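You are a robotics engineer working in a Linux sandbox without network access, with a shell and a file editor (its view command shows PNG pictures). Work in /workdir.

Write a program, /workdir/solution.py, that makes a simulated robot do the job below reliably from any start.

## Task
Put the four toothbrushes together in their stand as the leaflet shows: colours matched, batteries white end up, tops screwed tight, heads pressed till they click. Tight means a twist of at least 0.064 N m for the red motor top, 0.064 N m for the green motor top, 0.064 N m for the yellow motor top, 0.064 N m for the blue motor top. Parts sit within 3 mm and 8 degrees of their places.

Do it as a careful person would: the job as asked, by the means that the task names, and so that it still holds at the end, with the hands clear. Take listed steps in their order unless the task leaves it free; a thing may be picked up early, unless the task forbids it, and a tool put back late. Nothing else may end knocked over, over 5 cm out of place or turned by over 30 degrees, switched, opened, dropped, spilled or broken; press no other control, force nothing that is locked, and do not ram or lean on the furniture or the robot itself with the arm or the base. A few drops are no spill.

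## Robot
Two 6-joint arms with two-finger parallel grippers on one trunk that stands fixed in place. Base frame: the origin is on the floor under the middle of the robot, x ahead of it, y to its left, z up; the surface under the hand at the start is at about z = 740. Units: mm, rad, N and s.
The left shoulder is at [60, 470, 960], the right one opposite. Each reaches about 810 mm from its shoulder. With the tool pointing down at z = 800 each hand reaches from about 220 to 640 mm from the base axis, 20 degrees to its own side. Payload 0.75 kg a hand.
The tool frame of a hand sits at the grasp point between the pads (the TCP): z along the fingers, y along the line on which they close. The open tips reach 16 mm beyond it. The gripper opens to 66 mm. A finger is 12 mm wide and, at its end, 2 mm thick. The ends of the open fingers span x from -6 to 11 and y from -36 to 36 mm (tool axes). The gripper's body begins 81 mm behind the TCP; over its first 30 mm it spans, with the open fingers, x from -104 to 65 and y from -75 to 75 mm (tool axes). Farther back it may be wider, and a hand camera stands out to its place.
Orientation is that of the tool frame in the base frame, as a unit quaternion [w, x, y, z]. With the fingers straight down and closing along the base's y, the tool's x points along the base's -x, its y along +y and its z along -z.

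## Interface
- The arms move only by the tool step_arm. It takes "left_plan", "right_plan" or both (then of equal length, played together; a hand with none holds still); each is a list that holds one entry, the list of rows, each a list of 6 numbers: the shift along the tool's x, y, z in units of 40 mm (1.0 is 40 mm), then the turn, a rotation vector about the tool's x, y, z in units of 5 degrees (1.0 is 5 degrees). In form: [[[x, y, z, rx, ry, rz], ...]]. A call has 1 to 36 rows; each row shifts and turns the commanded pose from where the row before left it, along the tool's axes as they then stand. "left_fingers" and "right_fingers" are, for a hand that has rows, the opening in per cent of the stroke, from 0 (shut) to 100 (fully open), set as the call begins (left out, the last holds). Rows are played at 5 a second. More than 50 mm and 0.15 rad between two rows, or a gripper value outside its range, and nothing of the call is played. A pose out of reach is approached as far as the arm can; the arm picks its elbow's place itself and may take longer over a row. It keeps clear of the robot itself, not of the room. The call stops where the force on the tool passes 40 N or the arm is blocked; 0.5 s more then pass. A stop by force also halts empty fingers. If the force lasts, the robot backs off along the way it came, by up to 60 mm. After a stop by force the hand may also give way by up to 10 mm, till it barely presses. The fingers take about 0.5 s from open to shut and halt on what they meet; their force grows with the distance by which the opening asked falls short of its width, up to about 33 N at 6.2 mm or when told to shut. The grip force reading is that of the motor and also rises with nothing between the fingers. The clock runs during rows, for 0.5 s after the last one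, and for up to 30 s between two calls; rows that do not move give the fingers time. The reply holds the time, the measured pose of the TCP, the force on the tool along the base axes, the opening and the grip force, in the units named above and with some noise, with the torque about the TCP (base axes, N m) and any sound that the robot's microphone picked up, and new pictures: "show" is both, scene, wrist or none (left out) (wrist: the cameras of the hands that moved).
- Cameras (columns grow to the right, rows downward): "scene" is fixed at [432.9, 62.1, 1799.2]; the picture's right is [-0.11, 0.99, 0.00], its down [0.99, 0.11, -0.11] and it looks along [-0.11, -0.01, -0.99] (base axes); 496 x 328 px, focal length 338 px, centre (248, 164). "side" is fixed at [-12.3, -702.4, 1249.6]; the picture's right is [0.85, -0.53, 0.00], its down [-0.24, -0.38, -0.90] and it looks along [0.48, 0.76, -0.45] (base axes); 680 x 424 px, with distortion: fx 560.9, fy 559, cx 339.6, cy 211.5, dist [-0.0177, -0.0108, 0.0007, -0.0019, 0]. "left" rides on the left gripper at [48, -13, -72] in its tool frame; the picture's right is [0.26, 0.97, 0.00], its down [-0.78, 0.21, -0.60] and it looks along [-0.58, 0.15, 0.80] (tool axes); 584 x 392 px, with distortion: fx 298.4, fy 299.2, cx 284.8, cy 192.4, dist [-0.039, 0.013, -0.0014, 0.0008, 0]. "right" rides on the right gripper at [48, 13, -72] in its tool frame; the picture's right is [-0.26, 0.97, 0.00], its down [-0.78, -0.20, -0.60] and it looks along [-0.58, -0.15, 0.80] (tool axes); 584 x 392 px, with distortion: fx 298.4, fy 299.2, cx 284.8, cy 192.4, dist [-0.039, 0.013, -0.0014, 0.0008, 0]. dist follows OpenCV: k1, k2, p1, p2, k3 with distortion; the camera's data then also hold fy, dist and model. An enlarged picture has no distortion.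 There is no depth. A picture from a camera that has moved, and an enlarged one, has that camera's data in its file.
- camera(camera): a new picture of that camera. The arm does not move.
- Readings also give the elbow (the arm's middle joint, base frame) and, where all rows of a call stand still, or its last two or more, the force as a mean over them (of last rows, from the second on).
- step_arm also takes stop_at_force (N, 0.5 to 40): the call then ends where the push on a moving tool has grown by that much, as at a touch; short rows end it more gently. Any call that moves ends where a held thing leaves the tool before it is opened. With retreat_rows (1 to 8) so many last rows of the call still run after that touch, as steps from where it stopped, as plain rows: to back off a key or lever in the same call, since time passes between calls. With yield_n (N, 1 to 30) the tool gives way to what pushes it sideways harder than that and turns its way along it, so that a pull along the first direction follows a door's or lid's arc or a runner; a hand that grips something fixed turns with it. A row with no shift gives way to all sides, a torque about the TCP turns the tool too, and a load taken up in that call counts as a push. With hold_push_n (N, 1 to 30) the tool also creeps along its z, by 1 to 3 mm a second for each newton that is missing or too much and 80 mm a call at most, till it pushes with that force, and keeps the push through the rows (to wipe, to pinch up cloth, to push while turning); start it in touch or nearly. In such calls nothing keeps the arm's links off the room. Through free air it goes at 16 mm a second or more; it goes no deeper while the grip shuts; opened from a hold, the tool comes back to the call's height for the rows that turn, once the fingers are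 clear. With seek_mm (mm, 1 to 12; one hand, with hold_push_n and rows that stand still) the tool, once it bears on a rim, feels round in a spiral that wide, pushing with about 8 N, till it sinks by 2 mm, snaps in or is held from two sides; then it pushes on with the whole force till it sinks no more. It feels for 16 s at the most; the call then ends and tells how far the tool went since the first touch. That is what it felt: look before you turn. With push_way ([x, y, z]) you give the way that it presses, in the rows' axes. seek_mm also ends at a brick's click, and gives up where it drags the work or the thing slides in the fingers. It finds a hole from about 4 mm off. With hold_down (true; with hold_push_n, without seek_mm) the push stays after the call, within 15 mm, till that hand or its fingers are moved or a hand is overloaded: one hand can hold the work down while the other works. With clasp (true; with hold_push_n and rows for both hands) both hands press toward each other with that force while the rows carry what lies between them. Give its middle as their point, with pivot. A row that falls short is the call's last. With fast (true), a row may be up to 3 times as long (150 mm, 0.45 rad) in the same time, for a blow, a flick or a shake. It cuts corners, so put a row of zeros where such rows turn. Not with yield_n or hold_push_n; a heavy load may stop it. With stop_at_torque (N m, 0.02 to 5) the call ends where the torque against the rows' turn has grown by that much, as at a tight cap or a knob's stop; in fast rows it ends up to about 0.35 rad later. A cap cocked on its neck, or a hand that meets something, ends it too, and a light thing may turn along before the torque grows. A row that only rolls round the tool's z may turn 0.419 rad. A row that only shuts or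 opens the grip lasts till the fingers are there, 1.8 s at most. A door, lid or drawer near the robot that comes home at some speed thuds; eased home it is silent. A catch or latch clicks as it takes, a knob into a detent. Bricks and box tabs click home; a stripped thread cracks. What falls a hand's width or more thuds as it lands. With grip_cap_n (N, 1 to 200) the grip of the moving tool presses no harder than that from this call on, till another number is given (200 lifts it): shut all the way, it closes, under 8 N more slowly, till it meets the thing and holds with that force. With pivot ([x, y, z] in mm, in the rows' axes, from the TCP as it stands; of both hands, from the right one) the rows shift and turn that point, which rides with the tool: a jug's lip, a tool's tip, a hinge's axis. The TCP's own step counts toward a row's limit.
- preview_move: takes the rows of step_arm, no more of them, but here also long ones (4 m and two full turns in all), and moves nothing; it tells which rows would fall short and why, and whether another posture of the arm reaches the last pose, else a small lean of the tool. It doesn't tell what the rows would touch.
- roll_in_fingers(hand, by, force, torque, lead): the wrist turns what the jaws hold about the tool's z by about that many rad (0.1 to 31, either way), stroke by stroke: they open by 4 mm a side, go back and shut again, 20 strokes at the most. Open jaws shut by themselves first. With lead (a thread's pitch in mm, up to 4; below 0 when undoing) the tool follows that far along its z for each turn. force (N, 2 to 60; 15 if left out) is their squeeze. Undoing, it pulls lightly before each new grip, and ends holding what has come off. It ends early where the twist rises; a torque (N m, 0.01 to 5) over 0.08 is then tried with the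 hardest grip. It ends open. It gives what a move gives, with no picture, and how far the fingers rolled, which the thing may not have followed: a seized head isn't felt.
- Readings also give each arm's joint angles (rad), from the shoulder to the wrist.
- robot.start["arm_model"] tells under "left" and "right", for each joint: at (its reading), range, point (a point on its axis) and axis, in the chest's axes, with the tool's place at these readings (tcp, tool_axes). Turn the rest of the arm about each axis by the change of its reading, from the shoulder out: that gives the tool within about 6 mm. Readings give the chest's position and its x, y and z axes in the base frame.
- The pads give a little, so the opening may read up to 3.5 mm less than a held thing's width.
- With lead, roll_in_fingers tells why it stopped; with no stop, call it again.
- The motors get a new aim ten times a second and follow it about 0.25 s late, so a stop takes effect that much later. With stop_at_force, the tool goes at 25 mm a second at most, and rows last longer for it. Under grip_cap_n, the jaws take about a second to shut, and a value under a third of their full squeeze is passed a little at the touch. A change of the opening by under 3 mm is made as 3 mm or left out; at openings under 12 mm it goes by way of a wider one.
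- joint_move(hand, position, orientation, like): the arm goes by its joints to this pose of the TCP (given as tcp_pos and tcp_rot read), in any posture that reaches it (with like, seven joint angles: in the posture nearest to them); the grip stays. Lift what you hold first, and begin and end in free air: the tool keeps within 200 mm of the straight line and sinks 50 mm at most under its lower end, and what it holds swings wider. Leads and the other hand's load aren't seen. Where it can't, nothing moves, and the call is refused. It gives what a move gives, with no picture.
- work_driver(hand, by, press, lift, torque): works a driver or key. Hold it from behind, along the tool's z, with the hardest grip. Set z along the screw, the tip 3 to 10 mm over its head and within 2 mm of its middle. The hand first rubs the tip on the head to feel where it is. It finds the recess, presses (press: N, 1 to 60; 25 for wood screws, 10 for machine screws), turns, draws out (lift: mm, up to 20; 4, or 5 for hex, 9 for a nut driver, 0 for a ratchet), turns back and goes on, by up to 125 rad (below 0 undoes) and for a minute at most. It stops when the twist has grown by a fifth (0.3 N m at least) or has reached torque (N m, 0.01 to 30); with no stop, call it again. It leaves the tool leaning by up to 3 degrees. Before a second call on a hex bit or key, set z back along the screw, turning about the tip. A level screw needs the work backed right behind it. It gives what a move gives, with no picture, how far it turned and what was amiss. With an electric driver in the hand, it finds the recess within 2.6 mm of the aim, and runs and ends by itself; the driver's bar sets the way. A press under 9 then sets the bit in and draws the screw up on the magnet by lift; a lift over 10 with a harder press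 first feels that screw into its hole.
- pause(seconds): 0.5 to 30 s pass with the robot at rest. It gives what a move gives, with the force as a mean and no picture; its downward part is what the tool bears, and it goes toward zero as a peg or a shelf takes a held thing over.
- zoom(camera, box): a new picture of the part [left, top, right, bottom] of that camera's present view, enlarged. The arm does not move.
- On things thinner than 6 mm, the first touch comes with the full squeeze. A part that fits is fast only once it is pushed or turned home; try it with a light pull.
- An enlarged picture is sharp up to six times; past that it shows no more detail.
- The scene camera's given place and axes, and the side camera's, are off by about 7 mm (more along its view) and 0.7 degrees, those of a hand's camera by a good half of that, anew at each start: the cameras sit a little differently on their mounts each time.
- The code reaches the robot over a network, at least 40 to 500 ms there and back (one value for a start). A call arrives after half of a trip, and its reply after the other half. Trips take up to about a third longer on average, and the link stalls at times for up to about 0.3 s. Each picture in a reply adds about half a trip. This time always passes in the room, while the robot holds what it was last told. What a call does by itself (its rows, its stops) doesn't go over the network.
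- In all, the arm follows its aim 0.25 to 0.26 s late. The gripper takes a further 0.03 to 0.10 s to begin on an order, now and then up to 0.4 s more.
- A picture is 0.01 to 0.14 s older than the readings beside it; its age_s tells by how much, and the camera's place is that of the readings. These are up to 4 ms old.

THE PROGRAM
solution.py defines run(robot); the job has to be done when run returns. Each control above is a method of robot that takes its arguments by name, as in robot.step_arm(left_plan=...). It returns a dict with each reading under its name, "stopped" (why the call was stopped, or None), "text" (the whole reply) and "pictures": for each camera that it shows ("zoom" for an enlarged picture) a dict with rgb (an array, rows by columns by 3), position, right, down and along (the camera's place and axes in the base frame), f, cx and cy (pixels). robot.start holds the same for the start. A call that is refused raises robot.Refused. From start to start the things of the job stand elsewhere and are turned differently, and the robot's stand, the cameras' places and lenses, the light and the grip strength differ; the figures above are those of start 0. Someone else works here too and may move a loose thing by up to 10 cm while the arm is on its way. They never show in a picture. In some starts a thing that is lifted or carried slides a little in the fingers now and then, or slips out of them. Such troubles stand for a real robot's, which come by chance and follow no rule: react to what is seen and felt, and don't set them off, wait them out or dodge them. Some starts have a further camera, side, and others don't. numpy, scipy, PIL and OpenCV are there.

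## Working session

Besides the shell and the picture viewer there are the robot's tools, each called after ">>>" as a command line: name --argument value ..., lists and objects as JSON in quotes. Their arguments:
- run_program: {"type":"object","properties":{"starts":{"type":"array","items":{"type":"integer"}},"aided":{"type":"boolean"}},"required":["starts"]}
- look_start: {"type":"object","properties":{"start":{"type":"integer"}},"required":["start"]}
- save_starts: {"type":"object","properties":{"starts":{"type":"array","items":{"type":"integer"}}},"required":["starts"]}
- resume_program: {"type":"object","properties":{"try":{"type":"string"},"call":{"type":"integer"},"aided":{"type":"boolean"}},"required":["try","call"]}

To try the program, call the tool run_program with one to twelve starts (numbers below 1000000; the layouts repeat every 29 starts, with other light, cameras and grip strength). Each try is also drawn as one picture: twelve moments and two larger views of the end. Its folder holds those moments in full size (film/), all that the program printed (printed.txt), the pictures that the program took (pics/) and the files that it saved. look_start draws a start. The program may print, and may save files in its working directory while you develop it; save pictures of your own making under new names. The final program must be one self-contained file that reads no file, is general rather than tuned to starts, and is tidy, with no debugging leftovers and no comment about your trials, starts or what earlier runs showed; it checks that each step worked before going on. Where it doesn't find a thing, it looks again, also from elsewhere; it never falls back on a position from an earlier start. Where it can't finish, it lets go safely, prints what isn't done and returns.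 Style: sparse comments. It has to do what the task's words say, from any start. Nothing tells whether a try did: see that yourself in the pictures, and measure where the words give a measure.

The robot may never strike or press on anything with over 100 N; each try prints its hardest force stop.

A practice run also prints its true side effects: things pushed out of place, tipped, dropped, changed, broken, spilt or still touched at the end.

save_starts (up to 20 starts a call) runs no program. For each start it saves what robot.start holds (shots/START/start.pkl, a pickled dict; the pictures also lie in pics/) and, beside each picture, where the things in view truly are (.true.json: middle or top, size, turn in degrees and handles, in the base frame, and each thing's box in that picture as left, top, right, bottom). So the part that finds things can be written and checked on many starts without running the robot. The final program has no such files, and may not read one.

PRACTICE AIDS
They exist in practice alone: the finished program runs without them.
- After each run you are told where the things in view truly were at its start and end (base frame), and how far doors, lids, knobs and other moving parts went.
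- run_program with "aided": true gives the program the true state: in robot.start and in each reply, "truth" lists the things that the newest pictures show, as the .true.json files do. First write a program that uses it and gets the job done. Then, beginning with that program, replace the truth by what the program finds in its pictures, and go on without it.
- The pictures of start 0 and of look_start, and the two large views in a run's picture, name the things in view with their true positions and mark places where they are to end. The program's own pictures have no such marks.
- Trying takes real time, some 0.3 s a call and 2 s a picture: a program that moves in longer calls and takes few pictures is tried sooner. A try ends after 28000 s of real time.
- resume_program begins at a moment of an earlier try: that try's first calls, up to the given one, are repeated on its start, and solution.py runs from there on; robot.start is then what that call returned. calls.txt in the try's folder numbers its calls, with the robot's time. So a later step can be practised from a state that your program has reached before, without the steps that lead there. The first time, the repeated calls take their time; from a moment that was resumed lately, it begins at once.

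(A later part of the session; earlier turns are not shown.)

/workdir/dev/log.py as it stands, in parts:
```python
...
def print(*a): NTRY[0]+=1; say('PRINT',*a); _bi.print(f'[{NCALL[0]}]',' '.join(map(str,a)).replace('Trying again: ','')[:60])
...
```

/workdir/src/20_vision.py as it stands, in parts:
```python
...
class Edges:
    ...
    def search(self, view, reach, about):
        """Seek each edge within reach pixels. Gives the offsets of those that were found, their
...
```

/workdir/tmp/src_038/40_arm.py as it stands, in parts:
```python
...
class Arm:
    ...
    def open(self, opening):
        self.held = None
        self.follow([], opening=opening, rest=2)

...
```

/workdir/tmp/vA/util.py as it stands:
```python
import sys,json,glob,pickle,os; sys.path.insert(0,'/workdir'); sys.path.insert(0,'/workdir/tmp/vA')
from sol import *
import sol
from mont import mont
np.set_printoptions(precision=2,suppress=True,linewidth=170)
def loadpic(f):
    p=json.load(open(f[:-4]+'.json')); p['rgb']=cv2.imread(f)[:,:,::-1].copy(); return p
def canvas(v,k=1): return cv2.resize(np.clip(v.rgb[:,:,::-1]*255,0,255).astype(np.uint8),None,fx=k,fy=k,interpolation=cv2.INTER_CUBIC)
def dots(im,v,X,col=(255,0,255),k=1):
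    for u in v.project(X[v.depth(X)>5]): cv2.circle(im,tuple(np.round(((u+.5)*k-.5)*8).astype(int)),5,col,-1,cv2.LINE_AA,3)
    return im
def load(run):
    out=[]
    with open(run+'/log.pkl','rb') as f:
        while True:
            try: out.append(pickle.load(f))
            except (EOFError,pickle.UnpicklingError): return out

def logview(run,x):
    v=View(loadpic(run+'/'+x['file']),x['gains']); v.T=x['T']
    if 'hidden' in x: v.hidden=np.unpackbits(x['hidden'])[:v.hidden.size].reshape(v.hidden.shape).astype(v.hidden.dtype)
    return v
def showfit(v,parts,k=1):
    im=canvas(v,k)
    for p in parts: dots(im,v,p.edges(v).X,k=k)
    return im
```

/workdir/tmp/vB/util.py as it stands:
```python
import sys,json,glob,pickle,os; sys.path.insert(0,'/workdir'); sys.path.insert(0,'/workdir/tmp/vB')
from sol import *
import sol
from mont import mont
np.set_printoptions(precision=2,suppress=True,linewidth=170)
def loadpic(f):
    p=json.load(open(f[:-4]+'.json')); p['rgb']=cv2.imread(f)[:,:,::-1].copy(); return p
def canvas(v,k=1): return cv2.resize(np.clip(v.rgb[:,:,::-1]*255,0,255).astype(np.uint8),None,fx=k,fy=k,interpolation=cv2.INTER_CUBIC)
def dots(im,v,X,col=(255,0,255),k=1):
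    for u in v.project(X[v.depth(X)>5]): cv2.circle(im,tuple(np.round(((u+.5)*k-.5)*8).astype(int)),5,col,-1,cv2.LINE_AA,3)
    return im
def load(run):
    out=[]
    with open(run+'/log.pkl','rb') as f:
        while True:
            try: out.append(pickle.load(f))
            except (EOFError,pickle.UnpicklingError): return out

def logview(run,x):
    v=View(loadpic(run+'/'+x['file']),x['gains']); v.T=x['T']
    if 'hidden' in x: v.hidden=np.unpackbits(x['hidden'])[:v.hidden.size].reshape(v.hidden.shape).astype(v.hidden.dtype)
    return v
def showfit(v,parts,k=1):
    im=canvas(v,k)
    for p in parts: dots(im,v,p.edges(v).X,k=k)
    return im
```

```bash
cd /workdir && ./lv 038_start142 225 365 "view\|settle\|align" | cut -c1-230
```

```text
[228 578s]  measure battery True moved [-3.4 -1.1 -0.1] tilt 0 nudge [-0.1 -1.  -0.3] [0.79, 0.79, 0.04, 0.79, 0.04, 0.8, 0.79, 0.84] 
[228 578s]  plan battery right cost 3.71 take 20 give 20 open 24.20 tip s 30.36 
[234 589s]  closed 12.80 33.30
[235 591s]  insert
[236 595s]   offer
[236 595s]    draw way [ 0.7 -0.7  0. ] lean 10.00
[237 601s]    watch left from [-78. 158.  68.]
[238 601s]    held True foot [1.2 0.8 0.3] turn [-0.8  0.4 -0.1] [0.79] [0.75, 0.78] 
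[238 601s]    draw way [ 0.7 -0.7  0. ] lean 10.00
[242 606s]    held True foot [ 0.9  0.1 -0. ] turn [ 1.  -0.8 -0.2] [0.92] [0.91, 0.88] 
[246 617s]    bear 2.50  moved [  1.1   6.6 -22.1] foot [ 4.5  2.6 53.6] F [-3.4, -3.6, 5.3] Tq [0.07, 0.04, -0.02]
[246 617s]  straighten [-4.5 -2.6] 0
[250 622s]   glimpse battery False [ 1.2 -1.1 18.3] [ 0.3 -0.2 -0.6] [0.31, 0.23, 0.19, 0.34] 
[252 631s]   watch right from [ -45. -157.  104.]
[253 631s]   glimpse battery True [ 0.2 -0.1 -0.1] [-0.1  0.   1.3] [0.84, 0.32, 0.3, 0.27] 
[253 631s]  inspect yellow brush True
[253 631s] plan blue top right cost 3.00 take 10 give 10 open 36.00 tip s 20.15 
[253 631s] === MOUNT top blue brush
[253 631s]  plan blue top right cost 3.00 take 10 give 10 open 36.00 tip s 20.15 
[255 637s]  measure blue top True moved [ 0.4 -0.5  0.1] tilt 0 nudge [ 0.1 -0.  -0.1] [0.83, 0.8, 0.25, 0.81, 0.59, 0.74, 0.81, 0.86] 
[255 637s]  plan blue top right cost 2.57 take 10 give 10 open 36.00 tip s 20.15 
[258 645s]  closed 25.00 32.90
[259 647s]  insert
[260 650s]   offer
[260 650s]    draw way [0.7 0.7 0. ] lean 7.00
[261 656s]    watch left from [-80. 158.  66.]
[262 656s]    held True foot [ 1.1  0.6 -1. ] turn [-0.4  0.4  0.2] [0.85] [0.8, 0.85] 
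[262 656s]    draw way [0.7 0.7 0. ] lean 7.00
[266 660s]    held True foot [-0.3 -0.4 -1. ] turn [-0.2  0.2  0. ] [0.87] [0.78, 0.89] 
[274 671s]    held True foot [ 0.6 -0.2  0.7] turn [-0.2  0.5  0.1] [0.82] [0.76, 0.82] 
[280 684s]    bear 2.50  moved [ 6.8  5.4 -5.9] foot [ 2.   1.4 76. ] F [-4.4, -6.0, 4.0] Tq [0.2, -0.23, -0.02]
[282 684s]    held True foot [-4.6 -3.   1.1] turn [-8.8 11.9 -0.1] [0.6, 0.81, 0.56, 0.42, 0.2, 0.31, 0.34, 0.27, 0.71] [0.57, 0.79] 
[285 689s]   glimpse blue top False [-2.5 -1.6  7.2] [-9.  12.1 -0.3] [0.06, 0.05, 0.03, 0.03, 0.04, 0.05, 0.05, 0.05, 0.08, 0.08, 0.11, 0.09] 
[287 700s]   watch right from [  10. -173.   73.]
[288 700s]   glimpse blue top False [-2.5 -1.6  7.2] [-9.  12.1 -0.3] [0.07, 0.12, 0.05, 0.09, 0.11, 0.29, 0.24, 0.14, 0.08, 0.11, 0.08, 0.08] 
[289 707s]   watch right from [-170.   48.   73.]
[290 707s]   glimpse blue top False [-2.5 -1.6  7.2] [-9.  12.1 -0.3] [0.07, 0.04, 0.02, 0.07, 0.06, 0.07, 0.1, 0.06, 0.15, 0.1, 0.05, 0.06] 
[292 720s]   watch left from [-101.  127.  145.]
[293 720s]   glimpse blue top False [-2.5 -1.6  7.2] [-9.  12.1 -0.3] [0.07, 0.05, 0.06, 0.03, 0.14, 0.06, 0.12, 0.18, 0.16, 0.11, 0.05, 0.05] 
[293 720s]  inspect blue brush False
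[293 720s]  !! mount the blue top is not in its place
[293 720s] PRINT Trying again: the blue top is not in its place.
[293 720s] let_go
[293 720s] === MOUNT top blue brush
[294 724s]   watch left from [ 10. 217. 136.]
[295 724s]   glimpse blue top False [-2.5 -1.6  7.2] [-9.  12.1 -0.3] [0.07, 0.02, 0.01, 0.0, 0.06, 0.08, 0.24, 0.07, 0.06, 0.01, 0.02, 0.02] 
[297 735s]   watch right from [ -96. -129.  103.]
[298 735s]   glimpse blue top True [4.2 6.5 3.5] [-4.4 -0.1  6.7] [0.36, 0.28, 0.32, 0.27, 0.09, 0.1, 0.15, 0.48, 0.18, 0.23, 0.33, 0.27] 
[299 740s]   watch right from [ -80. -170.   12.]
[300 740s]   glimpse blue top False [4.2 6.5 3.5] [-4.4 -0.1  6.7] [0.27, 0.27, 0.22, 0.16, 0.12, 0.1, 0.18, 0.27, 0.1, 0.07, 0.07, 0.28] 
[303 756s]   watch left from [-141.  131.    1.]
[304 756s]   glimpse blue top False [4.2 6.5 3.5] [-4.4 -0.1  6.7] [0.08, 0.03, 0.02, 0.02, 0.05, 0.06, 0.08, 0.1, 0.07, 0.04, 0.02, 0.02] 
[304 756s]  inspect blue brush False
[304 756s]  survey
[326 820s]  found 12 of 12 blue top[494 -70 871]t4 yellow top[ 661 -243  757]t85 green top[512 188 790]t0 red top[652 326 754]t89 head[572 249 785]t0 head[573 186 785]t0 head[ 572 -222  785]t0 head[ 572 -162  7
[326 820s]  plan blue top right cost 3.89 take 30 give 30 open 36.00 tip s 21.34 
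[327 842s]   refind blue top False [494.2 -69.5 871.4]
[327 842s]   refind blue top False [494.2 -69.5 871.4]
[327 842s]   !! measure the blue top is not where it was
[327 842s]  !! mount the blue top is not where it was
[327 842s] PRINT Trying again: the blue top is not where it was.
[327 842s] let_go
[327 842s] === MOUNT top blue brush
[329 854s]   watch left from [-168.   45.   60.]
[330 854s]   glimpse blue top False [4.2 6.5 3.5] [-4.4 -0.1  6.7] [0.07, 0.05, 0.07, 0.03, 0.06, 0.1, 0.12, 0.09, 0.13, 0.11, 0.07, 0.06] 
[332 867s]   watch right from [-136.  -29.  123.]
[333 867s]   glimpse blue top False [4.2 6.5 3.5] [-4.4 -0.1  6.7] [0.07, 0.13, 0.06, 0.08, 0.02, 0.06, 0.08, 0.13, 0.27, 0.16, 0.1, 0.05] 
[334 872s]   watch right from [-169.  -79.   41.]
[335 872s]   glimpse blue top False [4.2 6.5 3.5] [-4.4 -0.1  6.7] [0.18, 0.09, 0.11, 0.16, 0.15, 0.14, 0.13, 0.23, 0.16, 0.2, 0.15, 0.14] 
[337 886s]   watch left from [ 14. 227.   2.]
[338 886s]   glimpse blue top False [4.2 6.5 3.5] [-4.4 -0.1  6.7] [0.05, 0.01, 0.01, 0.04, 0.09, 0.19, 0.13, 0.07, 0.06, 0.06, 0.09, 0.02] 
[338 886s]  inspect blue brush False
[338 886s]  survey
[360 950s]  found 12 of 12 blue top[494 -70 871]t4 yellow top[ 661 -243  755]t86 green top[513 189 790]t0 red top[653 324 754]t89 head[573 248 785]t0 head[572 188 785]t0 head[ 571 -162  785]t0 head[ 569 -221  7
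[360 950s]  plan blue top right cost 3.89 take 30 give 30 open 36.00 tip s 21.34 
[361 975s]   refind blue top False [494.2 -69.5 871.4]
[361 975s]   refind blue top False [494.2 -69.5 871.4]
[361 975s]   !! measure the blue top is not where it was
[361 975s]  !! mount the blue top is not where it was
[361 975s] PRINT Trying again: the blue top is not where it was.
[361 975s] let_go
[361 975s] === MOUNT top blue brush
[363 986s]   watch left from [-99. 132. 142.]
[364 986s]   glimpse blue top False [4.2 6.5 3.5] [-4.4 -0.1  6.7] [0.1, 0.09, 0.08, 0.15, 0.17, 0.08, 0.07, 0.15, 0.15, 0.08, 0.06, 0.09] 
```

```bash
cd /workdir && cat dev/fv.py | head -30; python3 dev/fv.py 038_start142 0.6 3 266:held 274:held 282:held 285:inspect 288:inspect 298:inspect 300:inspect 2>&1 | tail -3
```

```text
# fv.py RUN SCALE COLS n[:tag] ...  shows logged fits
from util import *
run=glob.glob('/workdir/runs/'+sys.argv[1]+'*')[0]; L=load(run); k=float(sys.argv[2]); cols=int(sys.argv[3]); ims=[]
for a in sys.argv[4:]:
    n,_,tag=a.partition(':')
    if tag=='pic':
        im=cv2.imread(run+'/pics/'+[x for x in L if x['kind']=='call' and x['n']==int(n)][0]['file']); cv2.putText(im,a,(5,20),0,.6,(255,255,255),2); ims.append(im); continue
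    for x in L:
        if x['kind']=='fit' and x['n']==int(n) and (x['tag']==tag or not tag and x['tag']!='held0'):
            v=logview(run,x); im=showfit(v,x['parts']); cv2.putText(im,f"{n} {x['tag']}",(5,20),0,.6,(255,255,255),2); ims.append(im)
ims=[cv2.resize(i,(int(584*k),int(392*k)),interpolation=cv2.INTER_AREA) for i in ims]
while len(ims)%cols: ims.append(0*ims[0])
cv2.imwrite('/workdir/tmp/m.png',np.vstack([np.hstack(ims[i:i+cols]) for i in range(0,len(ims),cols)]))
```

View /workdir/tmp/m.png

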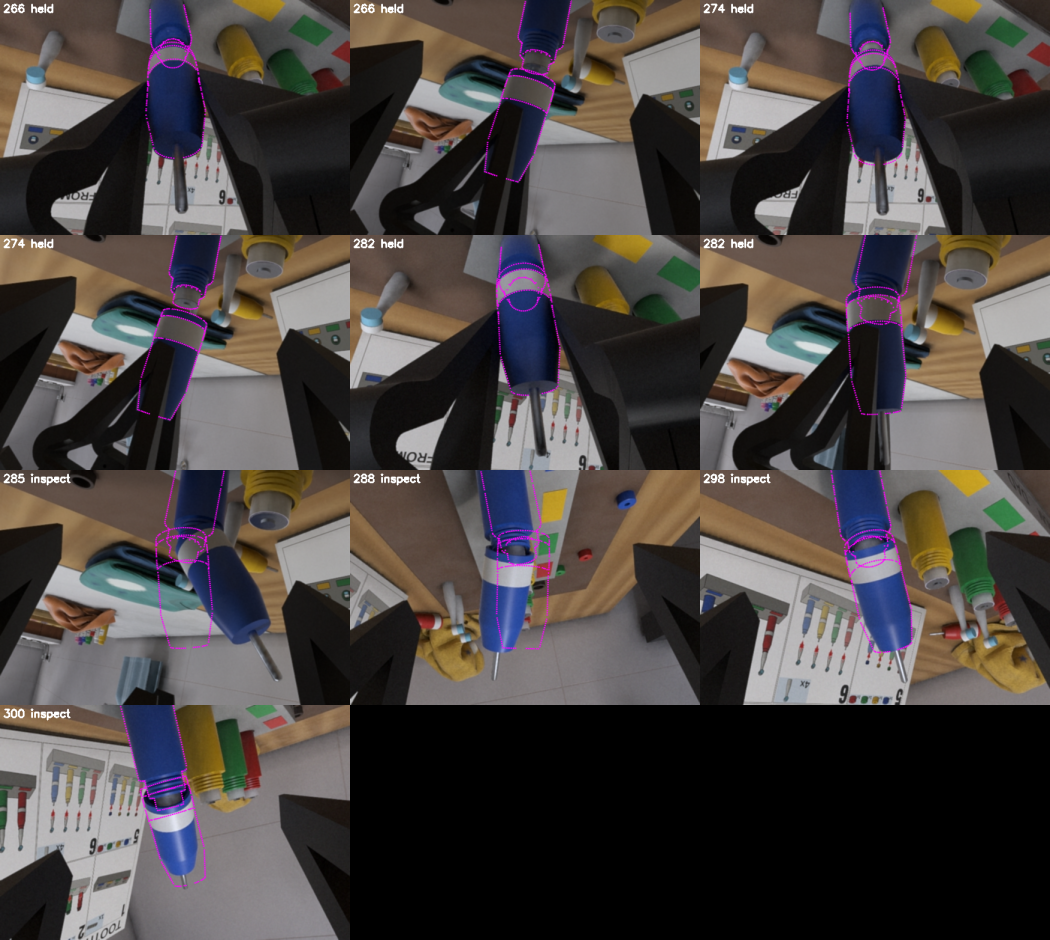

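```bash
cd /workdir && grep -n "DRAW\b" src/*.py | head; sed -n '/^def plan_draw/,/^def /p' src/55_plans.py; sed -n '/    def draw/,/    def press/p' src/40_arm.py; cat > dev/tops.py <<'EOF'
import sys,glob,re
for d in sorted(sum((glob.glob(f'/workdir/runs/{a}_start*') for a in sys.argv[2:]),[])):
    try: L=open(d+'/log.txt').read().split('\n')
    except: continue
    kind=None; out=[]
    for i,l in enumerate(L):
        if '===' in l: kind=l.split('===')[1].split()[1]
        if kind!=sys.argv[1]: continue
        if 'draw way' in l: lean=l.split('lean')[1].strip()[:-3]; way=l.split('way')[1].split('lean')[0].strip()
        if 'plan ' in l and 'give' in l: give=l.split('give')[1].split()[0]; tip=l.split('tip s')[1].split()[0][:2]
        if ' bear ' in l and 'foot' in l:
            n=l.split()[0][1:]; foot=re.search(r'foot (\[.*?\])',l)[1]; s=f'{d[-12:]} {n} g{give} s{tip} L{lean} {"seek " if " 4 3" in l else ""}{foot}'
            for m in L[i+1:i+4]:
                if ' held ' in m: s+=' d'+re.search(r'foot (\[.*?\]) turn (\[.*?\])',m).expand(r'\1 \2'); break
                if ' bear ' in m: break
            for m in L[i+1:i+14]:
                if 'glimpse' in m: s+=' G'+m.split('glimpse')[1].split('[')[0].split()[-1][0]+'['+m.split('[')[2].split(']')[0]+']'; break
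                if ' bear ' in m or 'PRINT' in m: s+=' X'; break
            print(re.sub(' +',' ',s).replace('_start',':'))
EOF
python3 dev/tops.py top 038 036 037
```

```text
src/55_plans.py:16:DRAW = {'handle': (-1.8, 1.5), 'battery': (-1.8, 5), 'top': (-3, 7), 'ring': (0, 0), 'head': (0, 0)}
src/70_job.py:66:        before, beyond = np.outer(DRAW[kind], way)
def plan_draw(world, arm, goal, other=None):
    """The way along which a held part is best drawn into its entry, and its lean for that.
    The shoulder should not have to rise while it pushes."""
    ways, best = circle(0, 1, count=12)[0], (np.inf, EX, 0 * EX)
    upright = arm.solve_all(goal @ inv(arm.hold))[0]
    for way, share in product(ways, (1, 0.6)):
        lean = share * LEAN[arm.held.kind] * np.cross(UP, way)
        start, end = (twisted(goal, np.r_[d * way, lean], goal[:3, 3]) @ inv(arm.hold) for d in (-2, 4))
        shoulder = [arm.solve_all(start)[0][1], arm.solve_all(end)[0][1], upright[1]]
        cost = (world.cost(arm, end, arm.reading('gripper_width'), PLACING[:2], [arm.held], other)
                + np.maximum(-np.diff(shoulder), 0) @ [300, 100] - 5 * share)
        best = min(best, (cost, way, lean), key=lambda option: option[0])
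    return best[1:]


def plan_stroke(world, arm, brush, other=None):
    def draw(self, poses, rest):
        """Go through some poses while bearing down lightly, and go on bearing down."""
        path, start = [], self.T
        for T in poses:
            T = shifted(T, (self.foot(self.T) - self.foot(T))[2] * UP)
            leg, start = self.straight(T, 1.6, start), T
            if leg is None:
                raise Trouble('the straight way is out of reach')
            path += leg
        path = np.array(path)
        path[:, 1] = np.maximum.accumulate(np.maximum(path[:, 1], self.q[1]))
        self.bear_down(2.5, [self.q] * 2 + list(path), rest)

    def press(self, forces, depth):
038:140 264 g10 s20 L7 [ 1.6 0.3 75.9] d[-0.3 0.4 -0.8] [-0.2 0.6 -0. ] GT[0.3 0. 6.4]
038:140 375 g-80 s10 L7 [ 0.9 -2.3 75.3] d[-0.2 -0. 0.3] [-0.7 -0.8 0. ] GT[0.3 0.5 6.5]
038:140 460 g-70 s27 L7 [ 1.9 -1.1 79.2] d[-0.1 -0.2 -0.2] [-0.3 0.5 -0. ] X
038:140 472 g-70 s27 L7 [ 1.9 -0.9 79. ] X
038:140 473 g-70 s27 L7 seek [ 2.6 -1.8 78.8] d[-0.4 -0.1 0.1] [ 0.3 0.8 -0. ]
038:140 492 g-70 s27 L7 [ 1. -0.9 78.3] X
038:140 493 g-70 s27 L7 seek [ 1.7 -1.2 78. ] d[ 0.1 -0.3 0.8] [-0.1 0.6 0. ] X
038:140 505 g-70 s27 L7 [ 1.5 -1.3 78.7] X
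038:140 506 g-70 s27 L7 seek [-1.3 -0.9 78.8] d[-0.2 0.7 0.3] [0. 0.5 0. ]
038:140 523 g-70 s27 L7 [ 0.2 -0.9 79.8] X
038:140 524 g-70 s27 L7 seek [-2.6 -0.4 79.6] d[-0.6 0.2 0.8] [ 0.1 1.7 -0. ] X
038:140 537 g-70 s27 L7 [ 1.7 -2.7 80.5] X
038:140 538 g-70 s27 L7 seek [ 2.8 -3. 79.5] d[-1.4 0. 0.2] [ 0.4 1.8 -0. ] X
038:140 548 g-70 s27 L7 [-203.6 305.2 -2.6]
038:140 570 g50 s23 L7 [ 2.3 -1.7 78.6] d[-0.5 -0.3 1. ] [-0.1 1.2 -0. ] X
038:140 582 g50 s23 L7 [ 2. -0.3 78.6] X
038:140 583 g50 s23 L7 seek [-2.2 -0.7 75.1] d[-0.6 -0.2 0.3] [0.1 0.2 0. ] GT[-0.5 1. 5. ]
038:140 709 g70 s26 L7 [-0.8 3.2 76.7] d[ 0.1 -0.5 -0.4] [-0.7 -0.5 -0. ] GT[ 0.2 -0.5 7. ]
038:142 280 g10 s20 L7 [ 2. 1.4 76. ] d[-4.6 -3. 1.1] [-8.8 11.9 -0.1] GF[-2.5 -1.6 7.2]
038:143 249 g10 s20 L7 [ 1.2 0. 75.1] d[-0.5 0. 0.1] [-0.8 0.4 0. ] GT[ 0.4 -0.1 5.8]
038:143 327 g90 s30 L7 [ 2.4 -0.3 75.4] d[-0.3 0.1 -0.3] [-0.5 0.3 -0. ] GT[ 1.5 -0.4 5. ]
038:143 407 g40 s25 L7 [ 0.5 -1.1 74.8] d[0.1 0.3 0.5] [ 0.7 -0.1 0. ] GT[0.7 0. 5.4]
038:143 489 g-70 s27 L7 [ 0.6 1.3 80.6] d[ 0.3 -0.4 0.5] [-0.1 -0.5 -0. ] X
038:143 502 g-70 s27 L7 [-0.3 2.4 75.8] d[-0.4 -0.2 -0.8] [-1.2 -0.4 -0. ] GT[ 0.4 -0.2 5.1]
038:146 262 g110 s32 L7 [ 2.5 1.2 75.3] d[-0.4 -0.1 0.3] [-0.4 1.2 0. ] GT[1.3 0.2 5.5]
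038:146 343 g80 s29 L7 [-0.2 2. 75.9] d[-0.2 0.9 0.5] [-0.9 -0.2 -0. ] GT[ 0.4 -0. 5.9]
038:146 481 g100 s30 L7 [-0.6 -2.5 75.5] d[ 0.4 0.3 -0. ] [ 0.2 -0.8 0. ] GT[0.6 0.2 4.5]
038:146 604 g-70 s27 L7 [ 1.9 -0. 79.1] d[0.1 0.1 0.6] [ 0.2 -0.3 0. ] X
038:146 618 g-70 s27 L7 [ 1.4 -1.3 79. ] X
038:146 619 g-70 s27 L7 seek [ 2.5 -1. 78.7] d[-0.1 0.2 -0.1] [ 0.1 0. -0. ]
038:146 638 g-70 s27 L7 [-0.3 -1.9 74.8] d[0.5 0.3 0.8] [ 0.6 -0.4 0. ] GT[0.5 0.7 7. ]
038:147 255 g100 s31 L7 [ 1.6 -0.3 75.7] d[-0.3 1. 0.2] [1. 0.5 0. ] GT[ 0.7 -0. 5.8]
038:147 336 g-80 s28 L7 [ 1.9 -2.4 75.3] d[-0.4 0.8 -0.1] [ 0.9 0.9 -0. ] GT[1.4 0.3 5.3]
038:147 423 g10 s20 L7 [ 0. 0.9 75.4] d[-0. -0.5 0.4] [-1.1 -1.1 0. ] GT[0.9 0.1 5.1]
038:147 498 g-70 s26 L7 [ 2. 1.9 79.9] d[-0.4 0.6 0.4] [ 0.9 -0.1 0. ] X
038:147 510 g-70 s26 L7 [-0. 2.6 76.2] d[-0. -0.6 -0.2] [-1.3 -0.3 -0. ] GT[ 0.6 -0.1 5.6]
038:149 284 g50 s26 L7 [ 1.7 0.1 79. ] d[-0.6 0.6 0.5] [-0.1 0.8 -0. ] X
038:149 296 g50 s26 L7 [ 3.3 0.8 78.6] X
038:149 297 g50 s26 L7 seek [ 8.5 -0.6 73.7] d[-2.5 1.4 2.3] [ 0.7 5.5 -0.1] GT[-0.8 -0.5 5.1]
038:149 395 g-70 s27 L7 [ 1.6 -0.5 74.7] d[0.6 0.3 0.4] [ 0.7 0.3 -0. ] GT[1.1 0.1 4.8]
038:149 490 g-70 s27 L7 [ 1.3 -2.6 76.1] d[-0.4 0.7 1.1] [ 0.3 1. -0. ] GT[0.2 0.4 5.7]
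038:149 569 g-80 s28 L7 [ 0.2 1.7 76.1] d[ 0.2 -0.8 -0.8] [-0.7 -0.1 -0. ] GT[0.7 0. 5.5]
038:150 254 g10 s20 L7 [-1. 0.4 75.1] d[ 0.7 -0.2 0.3] [ 0. -2. 0.] GT[ 0.2 -0.4 6.4]
038:150 332 g70 s27 L7 [ 1.9 -0. 75.1] d[ 0. -0.3 -0.1] [0.4 0.3 0. ] GT[ 0.5 -0.1 5. ]
038:150 427 g-10 s20 L7 [ 0.9 0.2 74.1] d[-0.6 -1.1 0.7] [ 0.5 0.5 -0. ] GT[-0.8 0.5 5.6]
038:150 504 g-70 s27 L7 [ 2.8 2.1 78.9] d[-1.3 0.5 0.2] [0.1 0.4 0. ] X
038:150 519 g-70 s27 L7 [ 0.7 2.1 76.6] d[-0.4 -0.2 -0.7] [-1.2 0. -0. ] GT[1.1 0.2 6.3]
```

```bash
cd /workdir && ./lv 038_start140 436 585 "view\|align" | cut -c1-200 | grep -v "plan \|measure\|insert\|offer" | head -90
```

```text
[437 1143s] === MOUNT top green brush
[442 1162s]  settle [ 0.2 -0.   2.5] n 1 bend 1.59
[443 1166s]  settle [ 0.2 -0.4  0.3] n 1 bend 1.55
[444 1167s]  settle [0.4 0.7 0.1] n 1 bend 1.54
[445 1169s]  closed 24.10 32.90
[447 1178s]    draw way [-0.7 -0.7  0. ] lean 7.00
[448 1183s]    watch right from [-106. -216.   95.]
[449 1183s]    held True foot [ 1.6  0.6 -5.6] turn [ 1.   1.5 -0.2] [0.77] [0.67, 0.85] 
[449 1183s]    draw way [-0.7 -0.7  0. ] lean 7.00
[453 1188s]    held True foot [-0.3 -1.2 -0.1] turn [-0.4 -0.2 -0.1] [0.85] [0.76, 0.88] 
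[456 1193s]    settle [-0.6 -0.7  0.6] n 3 bend 1.31
[460 1203s]    bear 2.50  moved [-4.2 -5.9 -0.3] foot [ 1.9 -1.1 79.2] F [0.4, -2.9, 7.3] Tq [0.11, 0.01, 0.16]
[462 1203s]    held True foot [-0.1 -0.2 -0.2] turn [-0.3  0.5 -0. ] [0.77] [0.78, 0.73] 
[467 1210s]    held True foot [-0.3  0.5 -0.2] turn [ 0.3 -0.5  0.1] [0.85] [0.73, 0.9] 
[468 1212s]    settle [-0.2 -0.2  0.4] n 1 bend 1.31
[472 1222s]    bear 2.50  moved [-4.3 -6.2 -0.4] foot [ 1.9 -0.9 79. ] F [-0.5, -0.1, 6.4] Tq [0.17, -0.12, 0.14]
[473 1239s]     > ['the left tool went since the first touch: [0.9, -0.4, -0.4]']
[473 1239s]    bear 4 3 moved [ 0.7 -0.5 -0.3] foot [ 2.6 -1.8 78.8] F [1.5, -3.0, 6.5] Tq [0.11, -0.1, 0.13]
[475 1239s]    held True foot [-0.4 -0.1  0.1] turn [ 0.3  0.8 -0. ] [0.86] [0.74, 0.91] 
[479 1250s]    draw way [-0.7 -0.7  0. ] lean 7.00
[480 1256s]    watch right from [   7. -163.  143.]
[481 1256s]    held True foot [ 1.5 -0.2 -0.2] turn [-0.2  0.4 -0. ] [0.83] [0.78, 0.85] 
[481 1256s]    draw way [-0.7 -0.7  0. ] lean 7.00
[485 1261s]    held True foot [-1.4 -1.3 -1.4] turn [-0.4 -0.4  0.1] [0.83] [0.72, 0.87] 
[488 1266s]    settle [-0.  -0.2 -0.4] n 3 bend 1.31
[492 1277s]    bear 2.50  moved [-4.5 -6.4 -1.2] foot [ 1.  -0.9 78.3] F [0.2, -1.8, 6.9] Tq [0.0, 0.11, 0.01]
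[493 1294s]     > ['the left tool went since the first touch: [0.8, -0.5, -0.3]']
[493 1294s]    bear 4 3 moved [ 0.8 -0.3 -0.3] foot [ 1.7 -1.2 78. ] F [0.7, -0.6, 6.9] Tq [-0.01, 0.04, -0.04]
[495 1294s]    held True foot [ 0.1 -0.3  0.8] turn [-0.1  0.6  0. ] [0.78] [0.74, 0.78] 
[500 1300s]    held True foot [-0.3  0.2 -0.4] turn [ 0.2  0.1 -0.1] [0.83] [0.72, 0.87] 
[501 1303s]    settle [ 0.3  0.5 -1.4] n 1 bend 1.31
[505 1313s]    bear 2.50  moved [-4.2 -5.9 -0.2] foot [ 1.5 -1.3 78.7] F [-1.0, -1.9, 6.2] Tq [0.1, -0.01, 0.19]
[506 1330s]     > ['the left tool went since the first touch: [-2.8, 0.4, 0.1]']
[506 1330s]    bear 4 3 moved [-2.8  0.4  0. ] foot [-1.3 -0.9 78.8] F [0.2, 5.7, 7.2] Tq [-0.05, -0.06, -0.17]
[508 1330s]    held True foot [-0.2  0.7  0.3] turn [0.  0.5 0. ] [0.83] [0.81, 0.8] 
[512 1341s]    draw way [-0.7 -0.7  0. ] lean 7.00
[513 1349s]    watch right from [-210. -147.   54.]
[514 1349s]    held True foot [1.4 1.  0.3] turn [0.6 0.8 0.1] [0.79] [0.75, 0.81] 
[514 1349s]    draw way [-0.7 -0.7  0. ] lean 7.00
[518 1353s]    held True foot [-1.3 -1.   0.1] turn [-0.   0.2 -0.2] [0.82] [0.81, 0.79] 
[519 1356s]    settle [ 0.1 -0.1  1.3] n 1 bend 1.32
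[523 1365s]    bear 2.50  moved [-6.3 -7.2 -0.5] foot [ 0.2 -0.9 79.8] F [-0.6, -2.8, 5.9] Tq [0.06, -0.08, 0.22]
[524 1382s]     > ['the left tool went since the first touch: [-3.0, 1.0, 0.0]']
[524 1382s]    bear 4 3 moved [-2.9  1.1 -0.2] foot [-2.6 -0.4 79.6] F [0.3, 2.1, 9.4] Tq [-0.23, 0.01, -0.19]
[526 1382s]    held True foot [-0.6  0.2  0.8] turn [ 0.1  1.7 -0. ] [0.82] [0.79, 0.78] 
[531 1388s]    held True foot [ 1.2 -0.3 -0.7] turn [-0.4 -0.5 -0. ] [0.79] [0.74, 0.79] 
[533 1392s]    settle [-0.2 -0.  -1.6] n 2 bend 1.32
[537 1402s]    bear 2.50  moved [-3.5 -6.9  0.5] foot [ 1.7 -2.7 80.5] F [0.0, -1.8, 6.3] Tq [0.1, -0.03, 0.16]
[538 1420s]     > ['the left tool went since the first touch: [0.9, -0.1, -1.0]']
[538 1420s]    bear 4 3 moved [ 1.  -0.1 -1. ] foot [ 2.8 -3.  79.5] F [2.0, -3.0, 6.0] Tq [-0.04, -0.07, -0.01]
[540 1420s]    held True foot [-1.4  0.   0.2] turn [ 0.4  1.8 -0. ] [0.74] [0.76, 0.63] 
[541 1423s]  !! mount the green top does not go in
[541 1423s] PRINT Trying again: the green top does not go in.
[541 1423s] let_go
[541 1423s]  put_away
[541 1423s]   set_down
[544 1442s]    held True foot [-0.3  0.2 -4.8] turn [-2.7 -2.6  1.4] [0.76] [0.76] 
[545 1442s]    held True foot [-0.8 -0.9 -0.1] turn [-0.3 -0.2  0.1] [0.78] [0.78] 
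[548 1448s]    bear 1.50  moved [-0.6  0.2 -4.1] foot [-203.6  305.2   -2.6] F [0.3, -1.1, 3.7] Tq [0.04, 0.22, 0.03]
[550 1451s] === MOUNT top green brush
[553 1463s]  settle [-0.7 -0.1  1. ] n 1 bend 1.69
[555 1466s]  settle [-0.5  0.5 -1.1] n 2 bend 1.81
[556 1468s]  settle [-0.9 -0.2  0.8] n 1 bend 1.83
[557 1470s]  closed 24.80 32.90
[559 1478s]    draw way [-0.7 -0.7  0. ] lean 7.00
[560 1483s]    watch right from [ -67. -232.   97.]
[561 1483s]    held True foot [ 0.1  0.1 -0.7] turn [0.7 0.2 0. ] [0.87] [0.84, 0.86] 
[561 1483s]    draw way [-0.7 -0.7  0. ] lean 7.00
[565 1488s]    held True foot [-0.4  0.  -1.3] turn [-0.2  0.7 -0.1] [0.88] [0.87, 0.86] 
[566 1490s]    settle [-0.2 -0.1  0.6] n 1 bend 1.04
[570 1500s]    bear 2.50  moved [-3.9 -6.  -2. ] foot [ 2.3 -1.7 78.6] F [-0.5, 1.1, 7.0] Tq [-0.04, 0.0, -0.14]
[572 1500s]    held True foot [-0.5 -0.3  1. ] turn [-0.1  1.2 -0. ] [0.89] [0.85, 0.88] 
[577 1507s]    held True foot [0.6 0.1 0. ] turn [-0.2 -0.   0. ] [0.89] [0.85, 0.89] 
[578 1511s]    settle [ 0.3 -0.6  0.8] n 1 bend 1.05
[582 1521s]    bear 2.50  moved [-3.2 -6.  -0. ] foot [ 2.  -0.3 78.6] F [0.8, -3.5, 7.5] Tq [0.2, 0.02, 0.1]
[583 1538s]     > ['the left tool went since the first touch: [-5.4, 0.1, -3.9]']
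[583 1538s]    bear 4 3 moved [-5.5 -0.2 -3.7] foot [-2.2 -0.7 75.1] F [9.3, -8.8, 6.6] Tq [0.07, -0.17, 0.23]
[585 1538s]    held True foot [-0.6 -0.2  0.3] turn [0.1 0.2 0. ] [0.84] [0.83, 0.8] 
```

```bash
cd /workdir && python3 dev/fv.py 038_start140 0.6 4 462:held 475:held 495:held 508:held 526:held 540:held 2>&1 | tail -3
```

```text
(no output)
```

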